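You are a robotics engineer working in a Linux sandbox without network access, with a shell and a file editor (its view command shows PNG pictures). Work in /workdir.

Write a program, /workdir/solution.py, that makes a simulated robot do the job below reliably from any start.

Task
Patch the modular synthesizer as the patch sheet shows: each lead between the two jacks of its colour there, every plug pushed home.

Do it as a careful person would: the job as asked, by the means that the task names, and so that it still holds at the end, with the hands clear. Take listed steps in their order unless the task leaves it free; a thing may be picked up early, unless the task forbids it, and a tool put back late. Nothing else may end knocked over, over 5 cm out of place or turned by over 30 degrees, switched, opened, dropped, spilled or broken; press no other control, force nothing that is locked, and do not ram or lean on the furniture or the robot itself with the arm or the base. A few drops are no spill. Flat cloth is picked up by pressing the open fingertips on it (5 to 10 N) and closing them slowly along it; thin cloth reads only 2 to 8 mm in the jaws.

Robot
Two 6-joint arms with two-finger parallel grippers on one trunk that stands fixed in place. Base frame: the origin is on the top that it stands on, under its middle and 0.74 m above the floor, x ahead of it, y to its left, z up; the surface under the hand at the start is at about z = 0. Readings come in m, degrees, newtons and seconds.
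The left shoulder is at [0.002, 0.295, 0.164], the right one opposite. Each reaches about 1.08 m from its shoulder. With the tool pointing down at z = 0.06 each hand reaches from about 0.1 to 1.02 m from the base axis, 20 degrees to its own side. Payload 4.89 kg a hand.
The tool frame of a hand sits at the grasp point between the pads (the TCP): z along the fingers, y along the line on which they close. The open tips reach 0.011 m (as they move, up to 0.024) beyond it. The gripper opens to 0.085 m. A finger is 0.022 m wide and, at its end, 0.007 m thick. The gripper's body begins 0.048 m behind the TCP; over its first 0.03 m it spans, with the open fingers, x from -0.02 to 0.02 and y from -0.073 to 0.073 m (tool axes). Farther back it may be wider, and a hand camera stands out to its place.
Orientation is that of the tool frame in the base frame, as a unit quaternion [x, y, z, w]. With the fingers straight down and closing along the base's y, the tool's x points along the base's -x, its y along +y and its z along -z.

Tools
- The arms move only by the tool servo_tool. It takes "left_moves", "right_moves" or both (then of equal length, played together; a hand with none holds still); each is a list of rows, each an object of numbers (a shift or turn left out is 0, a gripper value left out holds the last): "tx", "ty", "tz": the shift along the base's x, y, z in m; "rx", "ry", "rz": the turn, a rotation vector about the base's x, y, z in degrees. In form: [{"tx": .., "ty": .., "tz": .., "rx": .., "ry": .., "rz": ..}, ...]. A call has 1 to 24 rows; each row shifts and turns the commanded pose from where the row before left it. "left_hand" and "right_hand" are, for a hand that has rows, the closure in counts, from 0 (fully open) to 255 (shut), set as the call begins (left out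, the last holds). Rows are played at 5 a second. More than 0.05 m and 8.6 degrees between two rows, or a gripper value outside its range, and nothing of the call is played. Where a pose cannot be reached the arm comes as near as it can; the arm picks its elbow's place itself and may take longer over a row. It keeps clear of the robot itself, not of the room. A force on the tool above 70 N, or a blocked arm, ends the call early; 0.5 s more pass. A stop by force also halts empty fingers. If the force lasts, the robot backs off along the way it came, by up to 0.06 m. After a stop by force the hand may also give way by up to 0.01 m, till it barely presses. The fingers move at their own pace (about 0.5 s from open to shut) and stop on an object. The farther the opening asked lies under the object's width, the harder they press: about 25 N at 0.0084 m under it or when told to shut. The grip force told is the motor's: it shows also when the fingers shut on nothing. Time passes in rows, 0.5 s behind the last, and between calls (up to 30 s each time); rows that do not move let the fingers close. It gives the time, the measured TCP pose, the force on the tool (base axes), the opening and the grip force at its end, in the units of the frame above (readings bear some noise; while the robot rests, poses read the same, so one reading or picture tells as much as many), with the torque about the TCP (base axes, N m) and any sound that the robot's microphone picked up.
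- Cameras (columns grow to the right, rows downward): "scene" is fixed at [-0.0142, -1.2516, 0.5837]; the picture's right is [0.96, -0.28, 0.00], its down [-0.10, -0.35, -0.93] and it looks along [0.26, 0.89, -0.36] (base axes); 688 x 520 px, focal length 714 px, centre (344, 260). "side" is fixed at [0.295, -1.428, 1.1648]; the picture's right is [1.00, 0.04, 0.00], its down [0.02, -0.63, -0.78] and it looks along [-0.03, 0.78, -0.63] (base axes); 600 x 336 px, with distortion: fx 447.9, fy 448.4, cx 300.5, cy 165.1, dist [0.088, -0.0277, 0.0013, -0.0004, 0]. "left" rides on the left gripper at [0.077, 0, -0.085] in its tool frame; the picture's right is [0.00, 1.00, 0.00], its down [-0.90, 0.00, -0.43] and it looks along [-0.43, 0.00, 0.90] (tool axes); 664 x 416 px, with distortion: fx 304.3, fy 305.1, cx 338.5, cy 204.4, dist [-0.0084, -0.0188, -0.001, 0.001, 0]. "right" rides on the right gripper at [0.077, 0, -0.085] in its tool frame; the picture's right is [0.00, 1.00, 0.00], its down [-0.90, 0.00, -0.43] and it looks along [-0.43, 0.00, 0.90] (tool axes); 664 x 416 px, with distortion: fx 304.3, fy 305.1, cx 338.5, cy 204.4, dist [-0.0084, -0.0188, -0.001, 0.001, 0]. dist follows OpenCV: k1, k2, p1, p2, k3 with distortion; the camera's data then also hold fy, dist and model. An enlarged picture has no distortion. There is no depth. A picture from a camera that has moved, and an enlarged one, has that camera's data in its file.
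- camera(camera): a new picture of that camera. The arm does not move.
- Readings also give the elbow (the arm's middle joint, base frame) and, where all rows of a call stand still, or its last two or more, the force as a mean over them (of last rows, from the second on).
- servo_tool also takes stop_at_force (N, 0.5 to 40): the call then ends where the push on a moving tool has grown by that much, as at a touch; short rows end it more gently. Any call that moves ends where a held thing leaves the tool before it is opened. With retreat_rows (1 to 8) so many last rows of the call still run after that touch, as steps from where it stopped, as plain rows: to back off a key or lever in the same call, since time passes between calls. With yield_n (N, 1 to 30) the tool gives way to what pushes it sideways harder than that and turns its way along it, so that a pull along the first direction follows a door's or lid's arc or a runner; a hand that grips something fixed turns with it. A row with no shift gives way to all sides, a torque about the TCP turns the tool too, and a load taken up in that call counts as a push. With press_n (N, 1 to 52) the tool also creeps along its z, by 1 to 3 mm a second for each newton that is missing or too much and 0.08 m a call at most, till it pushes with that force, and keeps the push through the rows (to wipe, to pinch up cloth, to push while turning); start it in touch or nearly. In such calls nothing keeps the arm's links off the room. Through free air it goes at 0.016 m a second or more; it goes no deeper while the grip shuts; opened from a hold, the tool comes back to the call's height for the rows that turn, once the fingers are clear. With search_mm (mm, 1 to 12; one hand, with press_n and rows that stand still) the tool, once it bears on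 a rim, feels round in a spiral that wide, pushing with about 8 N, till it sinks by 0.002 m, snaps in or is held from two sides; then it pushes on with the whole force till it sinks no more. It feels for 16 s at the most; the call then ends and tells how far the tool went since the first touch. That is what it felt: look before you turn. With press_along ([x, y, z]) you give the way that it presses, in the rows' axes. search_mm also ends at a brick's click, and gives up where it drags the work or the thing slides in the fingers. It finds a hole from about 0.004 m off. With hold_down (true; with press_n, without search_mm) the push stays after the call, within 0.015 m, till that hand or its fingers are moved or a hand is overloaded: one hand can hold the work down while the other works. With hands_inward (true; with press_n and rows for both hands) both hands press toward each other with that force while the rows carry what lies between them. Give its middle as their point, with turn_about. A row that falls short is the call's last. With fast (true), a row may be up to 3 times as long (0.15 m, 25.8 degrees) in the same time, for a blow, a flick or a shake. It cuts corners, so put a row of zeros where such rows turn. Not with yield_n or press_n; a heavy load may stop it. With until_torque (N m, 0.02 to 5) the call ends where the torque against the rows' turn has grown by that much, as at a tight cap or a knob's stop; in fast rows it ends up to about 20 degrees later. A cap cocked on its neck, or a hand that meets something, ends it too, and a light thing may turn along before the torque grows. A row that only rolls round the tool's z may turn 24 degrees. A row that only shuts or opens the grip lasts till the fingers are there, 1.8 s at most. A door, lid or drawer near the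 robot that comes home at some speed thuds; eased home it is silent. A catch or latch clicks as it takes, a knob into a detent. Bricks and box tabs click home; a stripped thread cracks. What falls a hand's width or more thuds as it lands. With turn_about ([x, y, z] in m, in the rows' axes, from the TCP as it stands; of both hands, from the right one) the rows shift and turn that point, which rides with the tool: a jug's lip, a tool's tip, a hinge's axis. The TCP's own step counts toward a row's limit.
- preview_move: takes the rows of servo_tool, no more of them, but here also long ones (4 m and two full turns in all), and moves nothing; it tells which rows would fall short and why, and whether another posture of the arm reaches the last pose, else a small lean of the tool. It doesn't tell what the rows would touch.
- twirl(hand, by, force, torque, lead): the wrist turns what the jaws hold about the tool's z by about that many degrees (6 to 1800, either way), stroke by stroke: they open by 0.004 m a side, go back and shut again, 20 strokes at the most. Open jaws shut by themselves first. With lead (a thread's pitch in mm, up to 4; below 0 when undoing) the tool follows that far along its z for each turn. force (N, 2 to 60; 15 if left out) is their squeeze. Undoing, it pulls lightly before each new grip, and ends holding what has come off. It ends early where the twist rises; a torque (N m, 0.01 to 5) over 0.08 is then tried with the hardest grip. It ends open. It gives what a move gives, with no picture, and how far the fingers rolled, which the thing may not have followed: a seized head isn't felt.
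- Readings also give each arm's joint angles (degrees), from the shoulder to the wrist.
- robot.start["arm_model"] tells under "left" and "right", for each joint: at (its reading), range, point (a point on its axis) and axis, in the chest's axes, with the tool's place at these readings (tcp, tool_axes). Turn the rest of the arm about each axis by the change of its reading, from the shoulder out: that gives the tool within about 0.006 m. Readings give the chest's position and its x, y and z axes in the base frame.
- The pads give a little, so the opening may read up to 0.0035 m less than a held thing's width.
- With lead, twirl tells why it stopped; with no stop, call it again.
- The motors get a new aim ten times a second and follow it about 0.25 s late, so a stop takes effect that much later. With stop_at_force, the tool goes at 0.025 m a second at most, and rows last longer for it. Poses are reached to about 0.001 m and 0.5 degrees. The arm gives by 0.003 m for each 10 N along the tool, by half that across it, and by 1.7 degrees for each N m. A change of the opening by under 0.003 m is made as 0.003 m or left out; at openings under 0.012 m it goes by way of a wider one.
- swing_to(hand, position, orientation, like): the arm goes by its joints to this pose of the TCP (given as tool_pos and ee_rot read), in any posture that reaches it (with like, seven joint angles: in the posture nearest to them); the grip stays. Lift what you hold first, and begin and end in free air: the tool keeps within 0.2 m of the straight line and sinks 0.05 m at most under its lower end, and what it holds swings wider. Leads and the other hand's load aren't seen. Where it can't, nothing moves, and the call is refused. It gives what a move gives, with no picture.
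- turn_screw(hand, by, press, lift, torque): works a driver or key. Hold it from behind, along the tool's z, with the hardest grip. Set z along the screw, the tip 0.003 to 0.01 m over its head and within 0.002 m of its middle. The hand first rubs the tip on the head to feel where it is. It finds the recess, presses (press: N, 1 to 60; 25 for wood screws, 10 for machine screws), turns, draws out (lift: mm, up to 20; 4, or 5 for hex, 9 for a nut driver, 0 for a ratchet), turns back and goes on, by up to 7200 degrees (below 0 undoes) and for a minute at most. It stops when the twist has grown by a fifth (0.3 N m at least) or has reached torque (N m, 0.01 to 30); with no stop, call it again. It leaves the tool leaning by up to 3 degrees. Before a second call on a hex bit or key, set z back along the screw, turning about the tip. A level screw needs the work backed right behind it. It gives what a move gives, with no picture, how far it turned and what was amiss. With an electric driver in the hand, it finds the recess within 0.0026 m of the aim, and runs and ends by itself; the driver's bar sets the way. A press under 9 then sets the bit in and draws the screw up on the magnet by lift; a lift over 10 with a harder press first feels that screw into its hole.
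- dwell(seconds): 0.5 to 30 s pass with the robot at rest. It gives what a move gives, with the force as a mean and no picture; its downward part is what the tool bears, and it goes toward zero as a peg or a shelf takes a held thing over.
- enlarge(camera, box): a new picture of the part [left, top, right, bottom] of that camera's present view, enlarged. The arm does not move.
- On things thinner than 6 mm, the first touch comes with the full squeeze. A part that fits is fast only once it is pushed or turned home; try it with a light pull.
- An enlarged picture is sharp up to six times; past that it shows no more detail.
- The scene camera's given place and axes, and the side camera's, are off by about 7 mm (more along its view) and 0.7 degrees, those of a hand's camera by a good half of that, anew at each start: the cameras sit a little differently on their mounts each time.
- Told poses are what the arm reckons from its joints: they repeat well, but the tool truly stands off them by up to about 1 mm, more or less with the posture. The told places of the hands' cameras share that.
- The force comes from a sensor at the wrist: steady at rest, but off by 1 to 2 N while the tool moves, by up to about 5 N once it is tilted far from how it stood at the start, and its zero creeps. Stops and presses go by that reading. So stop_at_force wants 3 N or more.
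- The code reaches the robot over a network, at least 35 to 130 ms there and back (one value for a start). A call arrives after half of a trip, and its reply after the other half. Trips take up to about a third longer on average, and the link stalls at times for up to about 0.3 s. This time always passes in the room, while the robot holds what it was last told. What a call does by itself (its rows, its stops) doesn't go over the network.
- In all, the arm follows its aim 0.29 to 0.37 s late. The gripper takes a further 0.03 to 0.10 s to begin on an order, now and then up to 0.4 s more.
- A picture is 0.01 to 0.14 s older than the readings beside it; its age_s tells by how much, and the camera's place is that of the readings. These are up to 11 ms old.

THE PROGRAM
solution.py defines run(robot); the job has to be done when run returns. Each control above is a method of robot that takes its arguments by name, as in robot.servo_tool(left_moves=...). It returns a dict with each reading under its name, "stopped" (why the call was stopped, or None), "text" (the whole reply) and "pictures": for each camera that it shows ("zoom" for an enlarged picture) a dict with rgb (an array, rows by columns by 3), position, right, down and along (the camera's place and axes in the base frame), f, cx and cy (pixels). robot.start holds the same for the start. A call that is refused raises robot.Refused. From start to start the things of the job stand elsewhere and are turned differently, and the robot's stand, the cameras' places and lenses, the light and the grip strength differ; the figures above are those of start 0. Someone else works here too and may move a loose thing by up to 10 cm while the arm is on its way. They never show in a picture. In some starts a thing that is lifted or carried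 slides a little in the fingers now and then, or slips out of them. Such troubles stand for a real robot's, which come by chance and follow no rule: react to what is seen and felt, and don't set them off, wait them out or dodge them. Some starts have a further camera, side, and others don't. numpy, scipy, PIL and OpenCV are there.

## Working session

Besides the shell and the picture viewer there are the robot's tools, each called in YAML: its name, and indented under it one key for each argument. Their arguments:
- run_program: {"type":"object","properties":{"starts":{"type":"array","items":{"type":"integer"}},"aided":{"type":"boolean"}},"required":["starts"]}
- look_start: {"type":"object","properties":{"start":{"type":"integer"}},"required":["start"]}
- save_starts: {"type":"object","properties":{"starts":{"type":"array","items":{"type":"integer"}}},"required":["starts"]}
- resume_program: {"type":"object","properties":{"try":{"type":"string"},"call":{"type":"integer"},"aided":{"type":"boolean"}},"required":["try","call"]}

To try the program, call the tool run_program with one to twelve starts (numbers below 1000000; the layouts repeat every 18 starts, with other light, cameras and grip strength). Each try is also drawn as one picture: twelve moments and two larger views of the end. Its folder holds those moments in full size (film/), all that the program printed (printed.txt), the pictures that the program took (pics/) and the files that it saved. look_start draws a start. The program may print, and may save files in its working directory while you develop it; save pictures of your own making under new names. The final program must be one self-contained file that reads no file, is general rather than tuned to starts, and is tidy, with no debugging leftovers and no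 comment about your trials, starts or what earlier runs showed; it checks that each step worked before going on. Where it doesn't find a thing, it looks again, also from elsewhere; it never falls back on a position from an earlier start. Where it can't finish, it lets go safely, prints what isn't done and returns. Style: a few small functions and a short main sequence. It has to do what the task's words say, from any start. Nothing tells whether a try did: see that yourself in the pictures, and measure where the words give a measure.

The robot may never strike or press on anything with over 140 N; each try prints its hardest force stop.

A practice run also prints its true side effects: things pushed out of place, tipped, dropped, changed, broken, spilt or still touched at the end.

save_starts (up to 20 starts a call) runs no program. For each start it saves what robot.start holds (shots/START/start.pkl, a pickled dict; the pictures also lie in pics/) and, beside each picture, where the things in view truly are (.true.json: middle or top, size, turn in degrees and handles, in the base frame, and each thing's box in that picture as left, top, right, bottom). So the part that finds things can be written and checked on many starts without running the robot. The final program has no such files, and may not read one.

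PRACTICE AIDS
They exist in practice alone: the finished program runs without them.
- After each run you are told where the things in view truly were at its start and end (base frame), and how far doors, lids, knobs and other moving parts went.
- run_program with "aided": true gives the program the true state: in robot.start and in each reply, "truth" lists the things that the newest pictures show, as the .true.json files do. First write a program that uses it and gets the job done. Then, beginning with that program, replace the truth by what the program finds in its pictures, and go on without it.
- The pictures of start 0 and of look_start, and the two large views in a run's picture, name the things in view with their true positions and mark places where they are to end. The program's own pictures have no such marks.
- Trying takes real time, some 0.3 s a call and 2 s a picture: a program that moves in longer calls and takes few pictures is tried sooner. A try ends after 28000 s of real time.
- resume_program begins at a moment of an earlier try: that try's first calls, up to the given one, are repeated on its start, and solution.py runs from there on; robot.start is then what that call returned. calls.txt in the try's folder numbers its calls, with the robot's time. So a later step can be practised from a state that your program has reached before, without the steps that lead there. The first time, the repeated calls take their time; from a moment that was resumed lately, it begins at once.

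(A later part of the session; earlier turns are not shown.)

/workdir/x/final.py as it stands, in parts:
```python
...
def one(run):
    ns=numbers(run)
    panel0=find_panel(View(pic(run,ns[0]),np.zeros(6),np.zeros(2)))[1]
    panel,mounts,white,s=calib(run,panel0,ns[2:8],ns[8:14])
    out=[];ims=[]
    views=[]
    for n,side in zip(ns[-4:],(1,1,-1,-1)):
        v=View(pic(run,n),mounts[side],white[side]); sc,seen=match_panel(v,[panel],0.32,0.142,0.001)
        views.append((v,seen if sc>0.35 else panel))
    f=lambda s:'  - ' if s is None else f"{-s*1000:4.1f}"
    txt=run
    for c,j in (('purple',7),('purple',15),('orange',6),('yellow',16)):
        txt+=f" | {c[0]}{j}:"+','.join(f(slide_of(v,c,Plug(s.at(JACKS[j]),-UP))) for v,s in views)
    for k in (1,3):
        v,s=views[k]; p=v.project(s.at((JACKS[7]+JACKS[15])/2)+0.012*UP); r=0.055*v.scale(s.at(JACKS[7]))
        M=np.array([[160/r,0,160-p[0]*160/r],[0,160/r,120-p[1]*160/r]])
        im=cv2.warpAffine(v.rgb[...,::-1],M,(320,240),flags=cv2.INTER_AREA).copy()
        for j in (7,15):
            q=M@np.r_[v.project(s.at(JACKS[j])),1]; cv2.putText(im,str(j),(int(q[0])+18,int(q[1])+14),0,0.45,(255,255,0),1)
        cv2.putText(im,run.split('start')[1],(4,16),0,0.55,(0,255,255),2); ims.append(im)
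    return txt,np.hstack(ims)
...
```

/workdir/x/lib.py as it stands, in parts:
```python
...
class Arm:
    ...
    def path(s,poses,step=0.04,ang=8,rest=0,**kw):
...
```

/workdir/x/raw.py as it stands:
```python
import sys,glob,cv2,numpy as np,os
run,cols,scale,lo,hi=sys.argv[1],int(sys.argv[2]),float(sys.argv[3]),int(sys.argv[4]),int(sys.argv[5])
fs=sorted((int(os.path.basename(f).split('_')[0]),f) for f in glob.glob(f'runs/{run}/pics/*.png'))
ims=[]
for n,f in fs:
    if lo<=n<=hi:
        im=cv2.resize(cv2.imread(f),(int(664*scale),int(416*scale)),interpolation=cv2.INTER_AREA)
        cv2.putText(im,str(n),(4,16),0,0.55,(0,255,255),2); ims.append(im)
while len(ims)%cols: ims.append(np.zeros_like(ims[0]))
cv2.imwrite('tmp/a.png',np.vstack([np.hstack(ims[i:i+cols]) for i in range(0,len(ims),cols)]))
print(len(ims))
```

View /workdir/tmp/a.png

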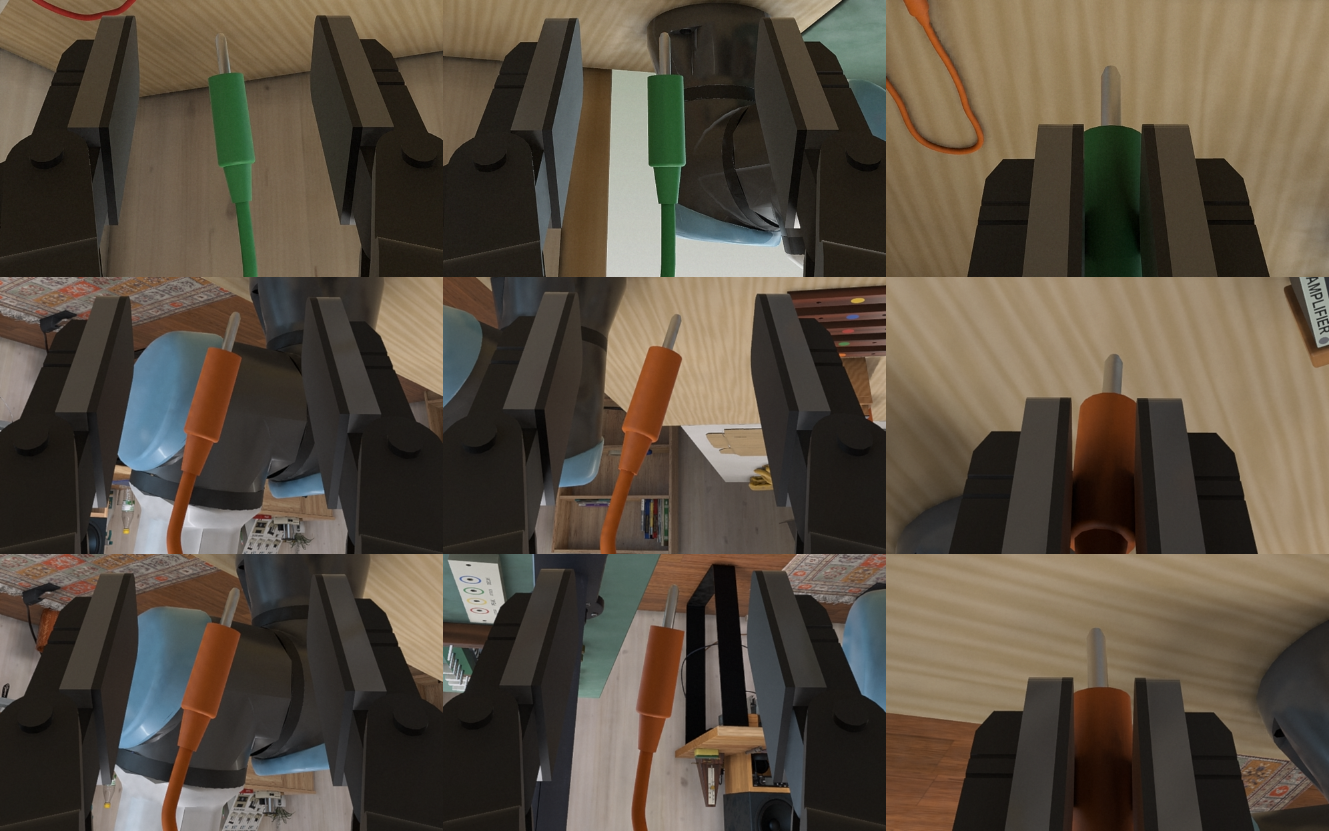

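run_program:
  starts: [124,125,126,127,128,129,130,131,132,133,138,140]

```text
start 124: the program ran to its end; ended at 1325 s after 618 calls; force stops 0; side effects: none; picture: runs/035_start124/film.png
truly, at the start (base frame, m): red patch lead middle [0.279, 0.33, 0.003]; red plug middle [0.265, 0.234, 0.006], turned 144.0 degrees; red plug middle [0.305, 0.236, 0.006], turned 150.0 degrees; yellow patch lead middle [0.205, -0.247, 0.003]; yellow plug middle [0.226, -0.153, 0.006], turned 119.0 degrees; yellow plug middle [0.263, -0.17, 0.006], turned -7.0 degrees; blue patch lead middle [0.467, -0.315, 0.003]; blue plug middle [0.487, -0.22, 0.006], turned 57.0 degrees; blue plug middle [0.524, -0.236, 0.006], turned 127.0 degrees; green patch lead middle [0.288, -0.354, 0.003]; green plug middle [0.294, -0.257, 0.006], turned 21.0 degrees; green plug middle [0.333, -0.268, 0.006], turned 127.0 degrees; orange patch lead middle [0.37, 0.299, 0.003]; orange plug middle [0.396, 0.206, 0.006], turned 160.0 degrees; orange plug middle [0.432, 0.225, 0.006], turned 48.0 degrees; purple patch lead middle [0.373, -0.334, 0.003]
truly, at the end (base frame, m): red patch lead middle [0.352, 0.088, 0.079]; red plug middle [0.363, 0.076, 0.059], turned -145.0 degrees; red plug middle [0.326, 0.137, 0.059], turned -134.0 degrees; yellow patch lead middle [0.386, 0.047, 0.106]; yellow plug middle [0.363, -0.046, 0.059], turned 50.0 degrees; yellow plug middle [0.326, 0.107, 0.059], turned 86.0 degrees; blue patch lead middle [0.39, 0.073, 0.101]; blue plug middle [0.363, 0.015, 0.059], turned 48.0 degrees; blue plug middle [0.326, 0.076, 0.059], turned 75.0 degrees; green patch lead middle [0.39, -0.025, 0.106]; green plug middle [0.363, -0.106, 0.059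], turned 47.0 degrees; green plug middle [0.326, 0.015, 0.059], turned 91.0 degrees; orange patch lead middle [0.388, -0.069, 0.119]; orange plug middle [0.326, -0.046, 0.059], turned -156.0 degrees; orange plug middle [0.363, -0.137, 0.059], turned 171.0 degrees; purple patch lead middle [0.394, -0.044, 0.103]
All leads are patched.

start 125: the program ran to its end; ended at 1716 s after 838 calls; force stops 0; side effects: none; picture: runs/035_start125/film.png
truly, at the start (base frame, m): red patch lead middle [0.272, 0.194, 0.003]; red plug middle [0.208, 0.121, 0.006], turned 112.0 degrees; red plug middle [0.243, 0.102, 0.006], turned 118.0 degrees; yellow patch lead middle [0.252, -0.296, 0.003]; yellow plug middle [0.195, -0.218, 0.006], turned 167.0 degrees; yellow plug middle [0.232, -0.202, 0.006], turned 42.0 degrees; blue patch lead middle [0.498, -0.39, 0.003]; blue plug middle [0.458, -0.302, 0.006], turned 93.0 degrees; blue plug middle [0.497, -0.293, 0.006], turned 163.0 degrees; green patch lead middle [0.327, -0.354, 0.003]; green plug middle [0.303, -0.26, 0.006], turned 33.0 degrees; green plug middle [0.343, -0.258, 0.006], turned 154.0 degrees; orange patch lead middle [0.453, 0.286, 0.003]; orange plug middle [0.389, 0.213, 0.006], turned 102.0 degrees; orange plug middle [0.423, 0.194, 0.006], turned -9.0 degrees; purple patch lead middle [0.412, -0.411, 0.003]
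truly, at the end (base frame, m): red patch lead middle [0.388, 0.087, 0.102]; red plug middle [0.326, 0.088, 0.059], turned -152.0 degrees; red plug middle [0.363, 0.026, 0.059], turned 171.0 degrees; yellow patch lead middle [0.352, -0.009, 0.084]; yellow plug middle [0.326, 0.057, 0.059], turned 113.0 degrees; yellow plug middle [0.363, -0.096, 0.059], turned 13.0 degrees; blue patch lead middle [0.39, 0.024, 0.103]; blue plug middle [0.363, -0.035, 0.059], turned 43.0 degrees; blue plug middle [0.326, 0.026, 0.059], turned 84.0 degrees; green patch lead middle [0.39, -0.075, 0.106]; green plug middle [0.363, -0.156, 0.059], turned 39.0 degrees; green plug middle [0.326, -0.035, 0.059], turned 96.0 degrees; orange patch lead middle [0.386, -0.121, 0.124]; orange plug middle [0.326, -0.096, 0.059], turned -153.0 degrees; orange plug middle [0.363, -0.187, 0.059], turned 167.0 degrees; purple patch lead middle [0.393, -0.089, 0.095]
Trouble: the yellow plug did not go into jack 1.
All leads are patched.

start 126: the program ran to its end; ended at 1752 s after 869 calls; force stops 0; side effects: none; picture: runs/035_start126/film.png
truly, at the start (base frame, m): red patch lead middle [0.156, 0.16, 0.003]; red plug middle [0.14, 0.064, 0.006], turned 143.0 degrees; red plug middle [0.179, 0.066, 0.006], turned 149.0 degrees; yellow patch lead middle [0.265, -0.345, 0.003]; yellow plug middle [0.207, -0.272, 0.006], turned -169.0 degrees; yellow plug middle [0.24, -0.25, 0.006], turned 42.0 degrees; blue patch lead middle [0.482, -0.374, 0.003]; blue plug middle [0.496, -0.278, 0.006], turned 60.0 degrees; blue plug middle [0.533, -0.292, 0.006], turned 131.0 degrees; green patch lead middle [0.373, -0.461, 0.003]; green plug middle [0.31, -0.387, 0.006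], turned 169.0 degrees; green plug middle [0.345, -0.368, 0.006], turned -172.0 degrees; orange patch lead middle [0.399, 0.259, 0.003]; orange plug middle [0.345, 0.178, 0.006], turned 110.0 degrees; orange plug middle [0.382, 0.164, 0.006], turned -1.0 degrees; purple patch lead middle [0.381, -0.389, 0.007]
truly, at the end (base frame, m): red patch lead middle [0.372, -0.001, 0.086]; red plug middle [0.363, -0.024, 0.059], turned 177.0 degrees; red plug middle [0.326, 0.037, 0.059], turned -123.0 degrees; yellow patch lead middle [0.354, -0.072, 0.087]; yellow plug middle [0.326, 0.007, 0.059], turned 44.0 degrees; yellow plug middle [0.363, -0.146, 0.059], turned 9.0 degrees; blue patch lead middle [0.389, -0.025, 0.1]; blue plug middle [0.363, -0.085, 0.059], turned 44.0 degrees; blue plug middle [0.326, -0.024, 0.059], turned 81.0 degrees; green patch lead middle [0.333, -0.151, 0.076]; green plug middle [0.326, -0.085, 0.059], turned 50.0 degrees; green plug middle [0.363, -0.207, 0.059], turned 14.0 degrees; orange patch lead middle [0.379, -0.17, 0.131]; orange plug middle [0.326, -0.146, 0.059], turned -118.0 degrees; orange plug middle [0.363, -0.237, 0.059], turned 158.0 degrees; purple patch lead middle [0.387, -0.13, 0.091]
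Trouble: the red plug did not go into jack 12.
All leads are patched.

start 127: the program ran to its end; ended at 1325 s after 628 calls; force stops 0; side effects: none; picture: runs/035_start127/film.png
truly, at the start (base frame, m): red patch lead middle [0.236, 0.181, 0.003]; red plug middle [0.211, 0.087, 0.006], turned 138.0 degrees; red plug middle [0.251, 0.085, 0.006], turned 144.0 degrees; yellow patch lead middle [0.287, -0.354, 0.003]; yellow plug middle [0.215, -0.29, 0.006], turned 162.0 degrees; yellow plug middle [0.247, -0.266, 0.006], turned 46.0 degrees; blue patch lead middle [0.476, -0.398, 0.003]; blue plug middle [0.458, -0.303, 0.006], turned 56.0 degrees; blue plug middle [0.498, -0.303, 0.006], turned 151.0 degrees; green patch lead middle [0.245, -0.275, 0.004]; green plug middle [0.202, -0.186, 0.006], turned 115.0 degrees; green plug middle [0.242, -0.182, 0.006], turned 175.0 degrees; orange patch lead middle [0.38, 0.248, 0.003]; orange plug middle [0.408, 0.155, 0.006], turned 160.0 degrees; orange plug middle [0.443, 0.174, 0.006], turned 49.0 degrees; purple patch lead middle [0.414, -0.392, 0.003]
truly, at the end (base frame, m): red patch lead middle [0.386, 0.087, 0.114]; red plug middle [0.326, 0.087, 0.059], turned -135.0 degrees; red plug middle [0.363, 0.026, 0.059], turned 162.0 degrees; yellow patch lead middle [0.319, -0.018, 0.089]; yellow plug middle [0.326, 0.057, 0.059], turned 29.0 degrees; yellow plug middle [0.363, -0.096, 0.059], turned 39.0 degrees; blue patch lead middle [0.391, 0.021, 0.108]; blue plug middle [0.363, -0.035, 0.059], turned 45.0 degrees; blue plug middle [0.326, 0.026, 0.059], turned 83.0 degrees; green patch lead middle [0.325, -0.099, 0.081]; green plug middle [0.326, -0.035, 0.059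], turned 56.0 degrees; green plug middle [0.363, -0.157, 0.059], turned 24.0 degrees; orange patch lead middle [0.388, -0.119, 0.119]; orange plug middle [0.326, -0.096, 0.059], turned -157.0 degrees; orange plug middle [0.363, -0.187, 0.059], turned 174.0 degrees; purple patch lead middle [0.394, -0.094, 0.102]
All leads are patched.

start 128: the program ran to its end; ended at 1290 s after 619 calls; force stops 0; side effects: none; picture: runs/035_start128/film.png
truly, at the start (base frame, m): red patch lead middle [0.198, 0.231, 0.003]; red plug middle [0.153, 0.145, 0.006], turned 125.0 degrees; red plug middle [0.191, 0.134, 0.006], turned 131.0 degrees; yellow patch lead middle [0.089, -0.194, 0.003]; yellow plug middle [0.055, -0.104, 0.006], turned 153.0 degrees; yellow plug middle [0.094, -0.098, 0.006], turned 27.0 degrees; blue patch lead middle [0.523, -0.28, 0.003]; blue plug middle [0.483, -0.192, 0.006], turned 93.0 degrees; blue plug middle [0.522, -0.183, 0.006], turned 163.0 degrees; green patch lead middle [0.203, -0.218, 0.003]; green plug middle [0.156, -0.133, 0.006], turned 53.0 degrees; green plug middle [0.195, -0.122, 0.006], turned 159.0 degrees; orange patch lead middle [0.338, 0.361, 0.003]; orange plug middle [0.342, 0.264, 0.006], turned 146.0 degrees; orange plug middle [0.381, 0.274, 0.006], turned 35.0 degrees; purple patch lead middle [0.403, -0.281, 0.003]
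truly, at the end (base frame, m): red patch lead middle [0.336, 0.186, 0.117]; red plug middle [0.276, 0.187, 0.059], turned -138.0 degrees; red plug middle [0.313, 0.126, 0.059], turned 160.0 degrees; yellow patch lead middle [0.337, 0.092, 0.106]; yellow plug middle [0.313, 0.004, 0.059], turned -21.0 degrees; yellow plug middle [0.276, 0.157, 0.059], turned 95.0 degrees; blue patch lead middle [0.339, 0.121, 0.114]; blue plug middle [0.313, 0.066, 0.059], turned 49.0 degrees; blue plug middle [0.276, 0.126, 0.059], turned 84.0 degrees; green patch lead middle [0.34, 0.024, 0.106]; green plug middle [0.313, -0.056, 0.059], turned 48.0 degrees; green plug middle [0.276, 0.065, 0.059], turned 85.0 degrees; orange patch lead middle [0.334, -0.018, 0.126]; orange plug middle [0.276, 0.004, 0.059], turned -144.0 degrees; orange plug middle [0.313, -0.087, 0.059], turned 175.0 degrees; purple patch lead middle [0.345, 0.005, 0.101]
All leads are patched.

start 129: the program ran to its end; ended at 1302 s after 597 calls; force stops 0; side effects: none; picture: runs/035_start129/film.png
truly, at the start (base frame, m): red patch lead middle [0.172, 0.245, 0.003]; yellow patch lead middle [0.22, -0.205, 0.003]; yellow plug middle [0.169, -0.124, 0.006], turned 170.0 degrees; yellow plug middle [0.206, -0.108, 0.006], turned 33.0 degrees; blue patch lead middle [0.425, -0.294, 0.003]; blue plug middle [0.435, -0.201, 0.006], turned 125.0 degrees; blue plug middle [0.474, -0.207, 0.006], turned 145.0 degrees; green patch lead middle [0.287, -0.275, 0.003]; green plug middle [0.247, -0.186, 0.006], turned 63.0 degrees; green plug middle [0.286, -0.178, 0.006], turned 165.0 degrees; orange patch lead middle [0.233, 0.334, 0.003]; orange plug middle [0.234, 0.236, 0.006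], turned 144.0 degrees; purple patch lead middle [0.355, -0.295, 0.003]; purple plug middle [0.337, -0.199, 0.006], turned 26.0 degrees; purple plug middle [0.377, -0.202, 0.006], turned 63.0 degrees; patch sheet middle [0.568, 0.084, 0.133], turned -89.0 degrees
truly, at the end (base frame, m): red patch lead middle [0.336, 0.187, 0.115]; red plug middle [0.276, 0.187, 0.059], turned -135.0 degrees; red plug middle [0.313, 0.126, 0.059], turned 164.0 degrees; yellow patch lead middle [0.336, 0.097, 0.104]; yellow plug middle [0.313, 0.004, 0.059], turned 35.0 degrees; yellow plug middle [0.276, 0.157, 0.059], turned 108.0 degrees; blue patch lead middle [0.339, 0.121, 0.111]; blue plug middle [0.313, 0.065, 0.059], turned 44.0 degrees; blue plug middle [0.276, 0.126, 0.059], turned 87.0 degrees; green patch lead middle [0.34, 0.024, 0.106]; green plug middle [0.313, -0.057, 0.059], turned 44.0 degrees; green plug middle [0.276, 0.065, 0.059], turned 90.0 degrees; orange patch lead middle [0.336, -0.021, 0.125]; orange plug middle [0.276, 0.004, 0.059], turned -153.0 degrees; orange plug middle [0.313, -0.087, 0.059], turned 164.0 degrees; purple patch lead middle [0.344, 0.007, 0.101]
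All leads are patched.

start 130: the program ran to its end; ended at 1342 s after 624 calls; force stops 0; side effects: none; picture: runs/035_start130/film.png
truly, at the start (base frame, m): red patch lead middle [0.303, 0.381, 0.003]; red plug middle [0.267, 0.291, 0.006], turned 131.0 degrees; red plug middle [0.306, 0.284, 0.006], turned 137.0 degrees; yellow patch lead middle [0.232, -0.213, 0.003]; yellow plug middle [0.171, -0.139, 0.006], turned 76.0 degrees; yellow plug middle [0.207, -0.12, 0.006], turned 52.0 degrees; blue patch lead middle [0.485, -0.218, 0.003]; blue plug middle [0.46, -0.125, 0.006], turned 84.0 degrees; blue plug middle [0.5, -0.122, 0.006], turned 154.0 degrees; green patch lead middle [0.282, -0.24, 0.004]; green plug middle [0.267, -0.146, 0.006], turned -172.0 degrees; green plug middle [0.304, -0.143, 0.005], turned 175.0 degrees; orange patch lead middle [0.43, 0.343, 0.003]; orange plug middle [0.432, 0.246, 0.006], turned 145.0 degrees; orange plug middle [0.471, 0.255, 0.006], turned 34.0 degrees; purple patch lead middle [0.345, -0.246, 0.003]
truly, at the end (base frame, m): red patch lead middle [0.353, 0.139, 0.078]; red plug middle [0.363, 0.126, 0.06], turned -144.0 degrees; red plug middle [0.326, 0.187, 0.059], turned -122.0 degrees; yellow patch lead middle [0.387, 0.097, 0.104]; yellow plug middle [0.363, 0.004, 0.059], turned 48.0 degrees; yellow plug middle [0.326, 0.157, 0.059], turned 88.0 degrees; blue patch lead middle [0.391, 0.118, 0.095]; blue plug middle [0.363, 0.065, 0.059], turned 29.0 degrees; blue plug middle [0.326, 0.126, 0.059], turned 57.0 degrees; green patch lead middle [0.39, 0.025, 0.106]; green plug middle [0.363, -0.056, 0.059], turned 47.0 degrees; green plug middle [0.326, 0.065,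 0.059], turned 86.0 degrees; orange patch lead middle [0.384, -0.02, 0.128]; orange plug middle [0.326, 0.004, 0.059], turned -148.0 degrees; orange plug middle [0.363, -0.087, 0.059], turned 164.0 degrees; purple patch lead middle [0.395, 0.006, 0.102]
All leads are patched.

start 131: the program ran to its end; ended at 1332 s after 620 calls; force stops 0; side effects: none; picture: runs/035_start131/film.png
truly, at the start (base frame, m): red patch lead middle [0.224, 0.276, 0.003]; yellow patch lead middle [0.212, -0.313, 0.003]; yellow plug middle [0.182, -0.225, 0.006], turned 172.0 degrees; yellow plug middle [0.22, -0.215, 0.006], turned 22.0 degrees; blue patch lead middle [0.462, -0.398, 0.003]; blue plug middle [0.455, -0.302, 0.006], turned 72.0 degrees; blue plug middle [0.495, -0.307, 0.006], turned 143.0 degrees; green patch lead middle [0.256, -0.394, 0.003]; green plug middle [0.242, -0.297, 0.006], turned 83.0 degrees; green plug middle [0.282, -0.3, 0.006], turned 148.0 degrees; orange patch lead middle [0.387, 0.31, 0.003]; orange plug middle [0.361, 0.217, 0.006], turned 128.0 degrees; orange plug middle [0.401, 0.214, 0.006], turned 17.0 degrees; purple patch lead middle [0.328, -0.342, 0.003]; purple plug middle [0.332, -0.246, 0.006], turned 127.0 degrees; purple plug middle [0.371, -0.255, 0.006], turned 5.0 degrees
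truly, at the end (base frame, m): red patch lead middle [0.315, 0.052, 0.082]; red plug middle [0.313, 0.026, 0.059], turned -153.0 degrees; red plug middle [0.276, 0.087, 0.059], turned -80.0 degrees; yellow patch lead middle [0.339, -0.006, 0.103]; yellow plug middle [0.313, -0.095, 0.059], turned 39.0 degrees; yellow plug middle [0.276, 0.057, 0.059], turned 85.0 degrees; blue patch lead middle [0.34, 0.023, 0.099]; blue plug middle [0.313, -0.035, 0.059], turned 47.0 degrees; blue plug middle [0.276, 0.026, 0.059], turned 84.0 degrees; green patch lead middle [0.276, -0.101, 0.075]; green plug middle [0.276, -0.035, 0.059], turned 47.0 degrees; green plug middle [0.313, -0.157, 0.059], turned 40.0 degrees; orange patch lead middle [0.326, -0.116, 0.131]; orange plug middle [0.276, -0.096, 0.059], turned -106.0 degrees; orange plug middle [0.313, -0.187, 0.059], turned -178.0 degrees; purple patch lead middle [0.344, -0.091, 0.1]
All leads are patched.

start 132: the program ran to its end; ended at 1307 s after 618 calls; force stops 0; side effects: none; picture: runs/035_start132/film.png
truly, at the start (base frame, m): red patch lead middle [0.161, 0.273, 0.003]; red plug middle [0.127, 0.182, 0.006], turned 132.0 degrees; red plug middle [0.166, 0.176, 0.006], turned 138.0 degrees; yellow patch lead middle [0.171, -0.237, 0.003]; yellow plug middle [0.135, -0.147, 0.006], turned 154.0 degrees; yellow plug middle [0.174, -0.14, 0.006], turned 28.0 degrees; blue patch lead middle [0.606, -0.255, 0.003]; blue plug middle [0.548, -0.178, 0.006], turned 106.0 degrees; blue plug middle [0.584, -0.161, 0.006], turned 176.0 degrees; green patch lead middle [0.313, -0.277, 0.003]; green plug middle [0.307, -0.18, 0.006], turned 22.0 degrees; green plug middle [0.346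, -0.185, 0.006], turned 143.0 degrees; orange patch lead middle [0.391, 0.395, 0.003]; orange plug middle [0.416, 0.301, 0.006], turned 159.0 degrees; orange plug middle [0.452, 0.32, 0.006], turned 48.0 degrees; purple patch lead middle [0.374, -0.311, 0.003]
truly, at the end (base frame, m): red patch lead middle [0.354, 0.139, 0.078]; red plug middle [0.363, 0.126, 0.059], turned -155.0 degrees; red plug middle [0.326, 0.187, 0.059], turned -107.0 degrees; yellow patch lead middle [0.386, 0.097, 0.105]; yellow plug middle [0.363, 0.004, 0.059], turned 43.0 degrees; yellow plug middle [0.326, 0.157, 0.059], turned 94.0 degrees; blue patch lead middle [0.39, 0.123, 0.101]; blue plug middle [0.363, 0.065, 0.059], turned 48.0 degrees; blue plug middle [0.326, 0.126, 0.059], turned 84.0 degrees; green patch lead middle [0.39, 0.023, 0.106]; green plug middle [0.363, -0.057, 0.059], turned 37.0 degrees; green plug middle [0.326, 0.065, 0.059], turned 92.0 degrees; orange patch lead middle [0.385, -0.018, 0.123]; orange plug middle [0.326, 0.004, 0.059], turned -151.0 degrees; orange plug middle [0.363, -0.087, 0.059], turned -178.0 degrees; purple patch lead middle [0.395, 0.006, 0.103]
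All leads are patched.

start 133: the program ran to its end; ended at 3199 s after 1506 calls; force stops 0; side effects: none; picture: runs/035_start133/film.png
truly, at the start (base frame, m): red patch lead middle [0.12, 0.219, 0.003]; red plug middle [0.152, 0.127, 0.006], turned 172.0 degrees; red plug middle [0.186, 0.148, 0.006], turned 178.0 degrees; yellow patch lead middle [0.206, -0.383, 0.003]; yellow plug middle [0.195, -0.287, 0.006], turned 139.0 degrees; yellow plug middle [0.234, -0.29, 0.006], turned 13.0 degrees; blue patch lead middle [0.489, -0.338, 0.003]; blue plug middle [0.528, -0.249, 0.006], turned -17.0 degrees; blue plug middle [0.56, -0.272, 0.006], turned 125.0 degrees; green patch lead middle [0.308, -0.337, 0.003]; green plug middle [0.276, -0.245, 0.006], turned 44.0 degrees; green plug middle [0.316, -0.24, 0.006], turned 150.0 degrees; orange patch lead middle [0.41, 0.303, 0.003]; orange plug middle [0.399, 0.207, 0.006], turned 137.0 degrees; orange plug middle [0.438, 0.21, 0.006], turned 26.0 degrees; purple patch lead middle [0.475, -0.349, 0.006]
truly, at the end (base frame, m): red patch lead middle [0.35, 0.036, 0.077]; red plug middle [0.363, 0.026, 0.059], turned -166.0 degrees; red plug middle [0.326, 0.087, 0.059], turned -126.0 degrees; yellow patch lead middle [0.386, -0.006, 0.088]; yellow plug middle [0.363, -0.096, 0.059], turned 49.0 degrees; yellow plug middle [0.326, 0.057, 0.059], turned 99.0 degrees; blue patch lead middle [0.332, -0.017, 0.076]; blue plug middle [0.326, 0.026, 0.059], turned 38.0 degrees; blue plug middle [0.363, -0.035, 0.059], turned 25.0 degrees; green patch lead middle [0.389, -0.093, 0.1]; green plug middle [0.363, -0.157, 0.059], turned 11.0 degrees; green plug middle [0.326, -0.035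, 0.059], turned 8.0 degrees; orange patch lead middle [0.391, -0.113, 0.101]; orange plug middle [0.326, -0.096, 0.059], turned -151.0 degrees; orange plug middle [0.363, -0.187, 0.059], turned -174.0 degrees; purple patch lead middle [0.39, -0.09, 0.076]
Trouble: the plug in jack 4 did not go home.
Trouble: the plug in jack 4 did not go home.
Trouble: the plug in jack 4 did not go home.
Trouble: the plug in jack 4 did not go home.
Trouble: the orange plug did not go into jack 6.
Trouble: a move was stopped (stopped in row 4 (right hand): the force on the tool changed by as much as was asked; the commanded pose now lies on the row's line, as far along as the tool got).
Trouble: a move was stopped (stopped in row 11 (right hand): the force on the tool changed by as much as was asked; the commanded pose now lies on the row's line, as far along as the tool got).
Trouble: a move was stopped (stopped in row 3 (right hand): the force on the tool changed by as much as was asked; the commanded pose now lies on the row's line, as far along as the tool got).
Trouble: the plug in jack 4 did not go home.
All leads are patched.

start 138: the program ran to its end; ended at 1575 s after 781 calls; force stops 0; side effects: none; picture: runs/035_start138/film.png
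truly, at the start (base frame, m): red patch lead middle [0.166, 0.124, 0.003]; red plug middle [0.174, 0.027, 0.006], turned 157.0 degrees; red plug middle [0.212, 0.038, 0.006], turned 163.0 degrees; yellow patch lead middle [0.2, -0.428, 0.003]; yellow plug middle [0.175, -0.334, 0.006], turned 147.0 degrees; yellow plug middle [0.215, -0.332, 0.006], turned 21.0 degrees; blue patch lead middle [0.496, -0.463, 0.003]; blue plug middle [0.486, -0.367, 0.006], turned 52.0 degrees; blue plug middle [0.525, -0.371, 0.006], turned 147.0 degrees; green patch lead middle [0.296, -0.336, 0.003]; green plug middle [0.236, -0.259, 0.006], turned 63.0 degrees; green plug middle [0.272, -0.242, 0.006], turned 169.0 degrees; orange patch lead middle [0.39, 0.266, 0.003]; orange plug middle [0.376, 0.17, 0.006], turned 135.0 degrees; orange plug middle [0.416, 0.172, 0.006], turned 24.0 degrees; purple patch lead middle [0.366, -0.455, 0.003]
truly, at the end (base frame, m): red patch lead middle [0.367, -0.01, 0.079]; red plug middle [0.363, -0.023, 0.059], turned -169.0 degrees; red plug middle [0.326, 0.037, 0.059], turned -123.0 degrees; yellow patch lead middle [0.332, -0.071, 0.076]; yellow plug middle [0.326, 0.007, 0.059], turned 58.0 degrees; yellow plug middle [0.363, -0.146, 0.059], turned 24.0 degrees; blue patch lead middle [0.387, -0.025, 0.088]; blue plug middle [0.363, -0.085, 0.059], turned 48.0 degrees; blue plug middle [0.326, -0.024, 0.059], turned 83.0 degrees; green patch lead middle [0.39, -0.126, 0.103]; green plug middle [0.363, -0.206, 0.059], turned 52.0 degrees; green plug middle [0.326, -0.085, 0.059], turned 95.0 degrees; orange patch lead middle [0.388, -0.166, 0.115]; orange plug middle [0.326, -0.146, 0.059], turned -132.0 degrees; orange plug middle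 [0.363, -0.237, 0.059], turned 176.0 degrees; purple patch lead middle [0.394, -0.14, 0.099]
Trouble: the orange plug did not go into jack 6.
All leads are patched.

start 140: the program ran to its end; ended at 2138 s after 996 calls; force stops 0; side effects: none; picture: runs/035_start140/film.png
truly, at the start (base frame, m): red patch lead middle [0.125, 0.23, 0.003]; red plug middle [0.126, 0.132, 0.006], turned 153.0 degrees; red plug middle [0.165, 0.141, 0.006], turned 159.0 degrees; yellow patch lead middle [0.012, -0.223, 0.003]; yellow plug middle [0.049, -0.134, 0.006], turned 109.0 degrees; yellow plug middle [0.082, -0.156, 0.006], turned -16.0 degrees; blue patch lead middle [0.4, -0.321, 0.003]; blue plug middle [0.364, -0.231, 0.006], turned 90.0 degrees; blue plug middle [0.404, -0.224, 0.006], turned 160.0 degrees; green patch lead middle [0.122, -0.143, 0.003]; green plug middle [0.081, -0.055, 0.006], turned 43.0 degrees; green plug middle [0.12, -0.046, 0.006], turned 164.0 degrees; orange patch lead middle [0.205, 0.339, 0.003]; orange plug middle [0.176, 0.246, 0.006], turned 126.0 degrees; orange plug middle [0.215, 0.242, 0.006], turned 15.0 degrees; purple patch lead middle [0.272, -0.254, 0.003]
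truly, at the end (base frame, m): red patch lead middle [0.287, 0.187, 0.112]; red plug middle [0.226, 0.187, 0.059], turned -139.0 degrees; red plug middle [0.263, 0.127, 0.059], turned 170.0 degrees; yellow patch lead middle [0.276, 0.083, 0.124]; yellow plug middle [0.226, 0.157, 0.059], turned -86.0 degrees; yellow plug middle [0.263, 0.004, 0.059], turned 143.0 degrees; blue patch lead middle [0.289, 0.123, 0.107]; blue plug middle [0.263, 0.065, 0.059], turned 38.0 degrees; blue plug middle [0.226, 0.126, 0.059], turned 94.0 degrees; green patch lead middle [0.225, 0.0, 0.075]; green plug middle [0.226, 0.065, 0.059], turned 42.0 degrees; green plug middle [0.263, -0.057, 0.059], turned 37.0 degrees; orange patch lead middle [0.225, -0.047, 0.077]; orange plug middle [0.263, -0.087, 0.059], turned -136.0 degrees; orange plug middle [0.226, 0.004, 0.059], turned -149.0 degrees; purple patch lead middle [0.289, 0.011, 0.079]
Trouble: the left arm fell short.
Trouble: the left arm fell short.
Trouble: the left arm fell short.
Trouble: the left arm fell short.
Trouble: the left arm fell short.
Trouble: the hands have no room at jack 1.
Trouble: a move was stopped (stopped in row 11 (right hand): the held thing left the tool; the commanded pose is now the measured one).
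Trouble: the hands have no room at jack 1.
Trouble: the hands have no room at jack 1.
Trouble: the hands have no room at jack 1.
Trouble: the hands have no room at jack 1.
All leads are patched.
```

```bash
cd /workdir; sed -i "s/(('purple',7),('purple',15),('orange',6),('yellow',16))/(('purple',7),('purple',15),('red',12),('yellow',16))/" x/final.py; timeout 550 python x/final.py '035_*'
```

```text
035_start124 | p7:-0.3,-1.4,-1.4,-0.4 | p15: 0.4,-0.1,-0.1, 0.9 | r12: 0.7,  - ,-7.7,-1.9 | y16: 0.7, 0.1, 0.0, 1.3
035_start125 | p7:-0.1, 0.1,-0.4,-0.8 | p15: 0.4, 0.9, 0.0, 0.0 | r12: 0.2,  - ,  - ,  -  | y16: 0.8, 1.6, 0.4, 0.6
035_start126 | p7: 0.3, 0.2,-0.3,-0.6 | p15: 1.1,  - ,  - ,-0.1 | r12: 1.4, 1.7, 0.9,  -  | y16: 1.4, 1.4, 0.5, 0.3
035_start127 | p7: 0.1, 0.2,-0.7,-0.4 | p15: 0.4,  - ,-0.3,  -  | r12: 0.3, 0.8, 0.2, 0.8 | y16: 0.1, 0.6,-0.3, 0.2
035_start128 | p7: 0.4, 0.2, 0.2,-1.4 | p15: 0.9, 1.1, 0.5, 0.3 | r12: 1.0, 1.2, 1.1, 0.9 | y16: 1.3, 1.4, 0.7, 0.3
035_start129 | p7: 0.0,-0.4, 0.2,-0.5 | p15: 0.9, 0.8, 0.6, 0.6 | r12: 1.0, 1.2, 1.0, 0.9 | y16: 0.8, 1.0, 1.0, 0.7
035_start130 | p7:-0.4, 0.5, 0.5,-0.2 | p15: 0.0, 1.1, 1.2, 1.2 | r12:-0.3,-1.1,-1.8,-1.2 | y16: 0.4, 1.5, 1.3, 1.5
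035_start131 | p7: 0.1, 0.0,  - ,-0.6 | p15: 0.6,  - , 0.9,  -  | r12: 0.7, 1.1, 1.3, 1.6 | y16: 0.8, 0.8, 1.2, 1.0
035_start132 | p7:-0.1, 0.2, 0.2,-0.7 | p15: 0.2, 0.8, 1.0, 0.5 | r12: 0.5,-0.6,-1.5,-1.1 | y16: 0.5, 1.3, 1.1, 1.0
035_start133 | p7: 0.1, 0.1, 0.2, 0.3 | p15: 0.5, 1.0, 0.6, 1.0 | r12: 0.4,-5.7,-0.4,-5.4 | y16: 0.7, 1.3, 0.3, 1.2
035_start138 | p7: 0.0, 0.5,-0.6,-0.1 | p15: 1.1, 1.0, 0.2, 1.2 | r12: 1.3, 1.5, 1.1, 1.5 | y16: 1.4, 1.7, 0.7, 0.7
035_start140 | p7:-0.4,-1.0,  - ,-0.6 | p15: 0.4,  - , 0.6,  -  | r12: 1.1, 1.1, 1.4, 1.2 | y16: 0.4, 0.7, 1.0, 0.7
```

View /workdir/tmp/a.png

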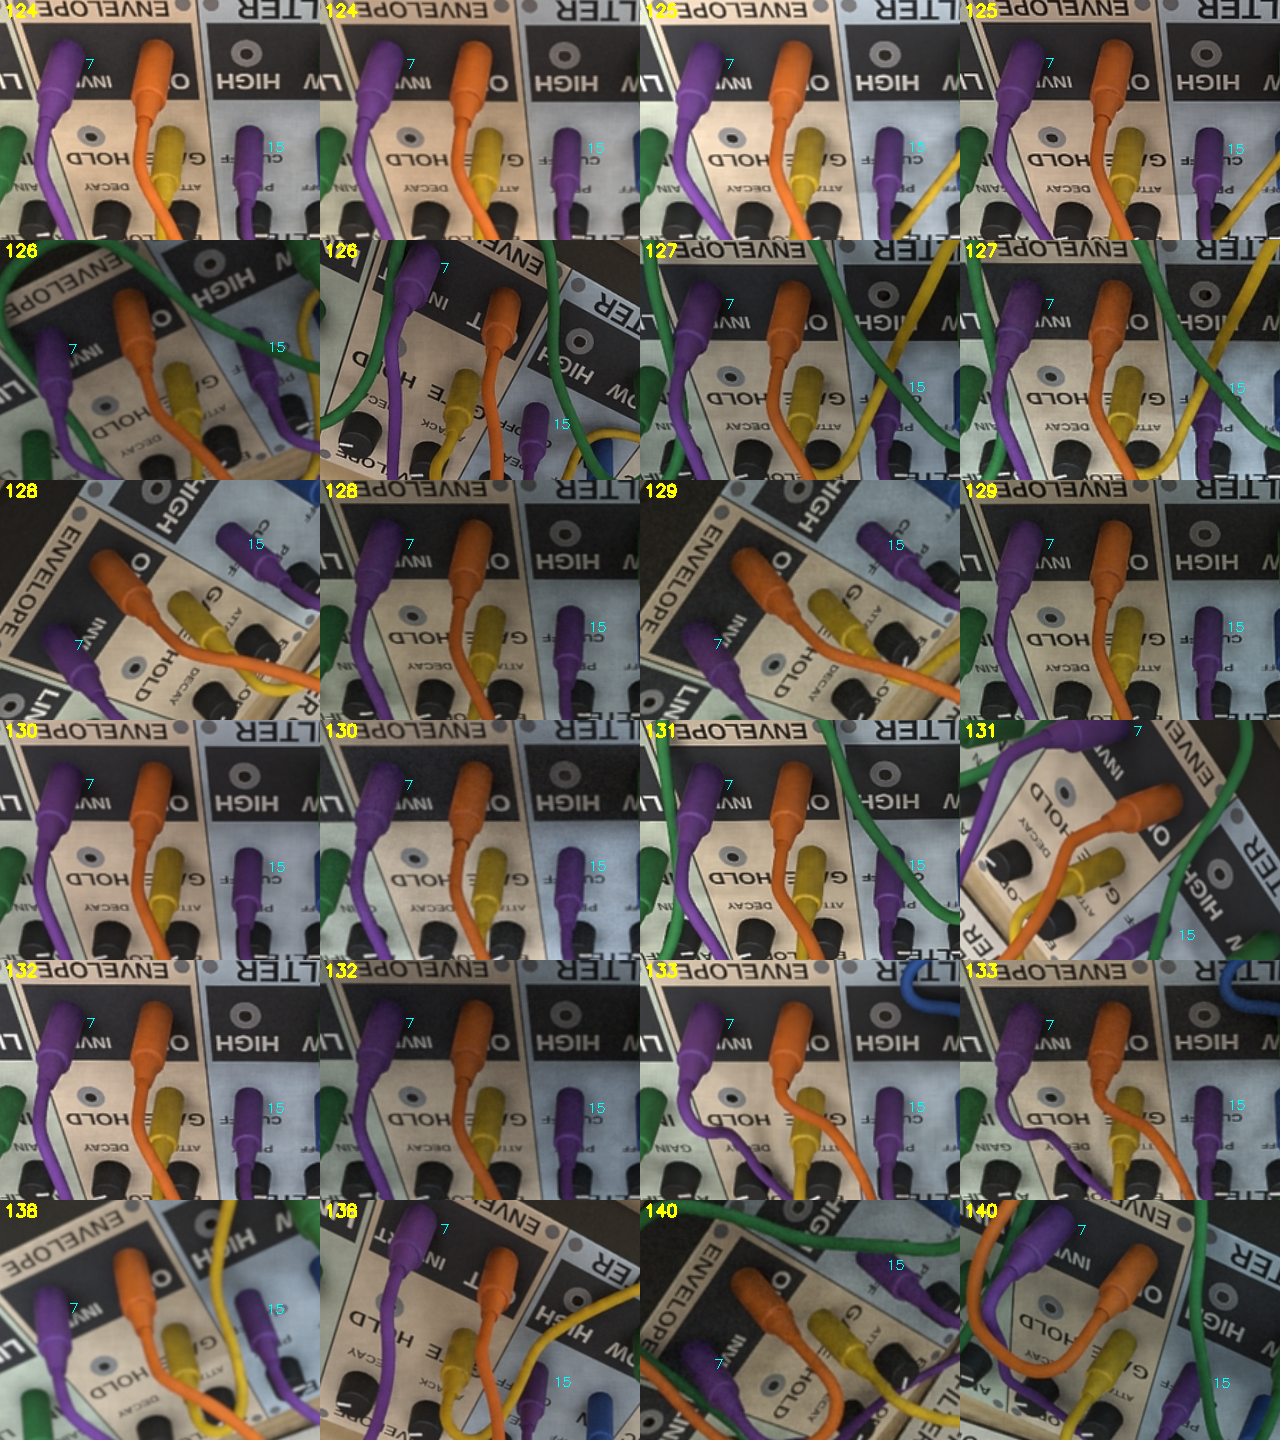

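```bash
cd /workdir; cat > x/nums.py <<'E'
import sys,glob,os
ns=sorted({int(os.path.basename(f).split('_')[0]) for f in glob.glob(f'/workdir/runs/{sys.argv[1]}/pics/*.png')})
print([n for n in ns if int(sys.argv[2])<=n<=int(sys.argv[3])])
E
python x/nums.py 035_start133 480 2000; python x/raw.py 035_start133 6 0.33 505 1150; cp tmp/a.png tmp/b.png; python x/nums.py 035_start130 100 180; python - <<'E'
import cv2,numpy as np,glob,os
ns=sorted({int(os.path.basename(f).split('_')[0]) for f in glob.glob(f'/workdir/runs/035_start130/pics/*.png')})
sel=[n for n in ns if 115<n<165][-6:]+ns[-4:-2]
ims=[cv2.resize(cv2.imread(glob.glob(f'/workdir/runs/035_start130/pics/{n:03d}_*.png')[0]),(664,416)) for n in sel]
ims=[cv2.resize(i,(443,277)) for i in ims[:6]],ims[6:]
top=np.vstack([np.hstack(ims[0][:3]),np.hstack(ims[0][3:])])[:,:1328]
cv2.imwrite('/workdir/tmp/a.png',np.vstack([top,np.hstack(ims[1])])); print(sel)
E
```

```text
[483, 485, 488, 490, 494, 500, 502, 505, 507, 511, 512, 518, 519, 521, 527, 529, 535, 537, 547, 576, 577, 581, 643, 646, 647, 649, 656, 658, 664, 666, 675, 753, 756, 757, 759, 765, 767, 773, 775, 784, 861, 864, 865, 867, 874, 876, 882, 884, 893, 970, 977, 979, 982, 984, 986, 988, 990, 995, 1007, 1009, 1012, 1014, 1018, 1024, 1026, 1029, 1031, 1035, 1036, 1041, 1042, 1046, 1075, 1076, 1080, 1108, 1109, 1113, 1141, 1142, 1146, 1180, 1182, 1185, 1187, 1191, 1192, 1197, 1198, 1202, 1216, 1217, 1221, 1235, 1237, 1240, 1242, 1251, 1257, 1259, 1263, 1265, 1270, 1271, 1276, 1277, 1279, 1285, 1287, 1293, 1295, 1304, 1335, 1336, 1340, 1359, 1361, 1364, 1366, 1373, 1379, 1381, 1385, 1387, 1391, 1392, 1398, 1399, 1401, 1407, 1409, 1415, 1417, 1426, 1456, 1457, 1461, 1522, 1525, 1526, 1529, 1535, 1537, 1543, 1545, 1554, 1569, 1571, 1574, 1576]
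78
[106, 109, 112, 114, 119, 120, 126, 131, 146, 147, 152, 167, 169, 172, 177]
[120, 126, 131, 146, 147, 152, 671, 673]
```

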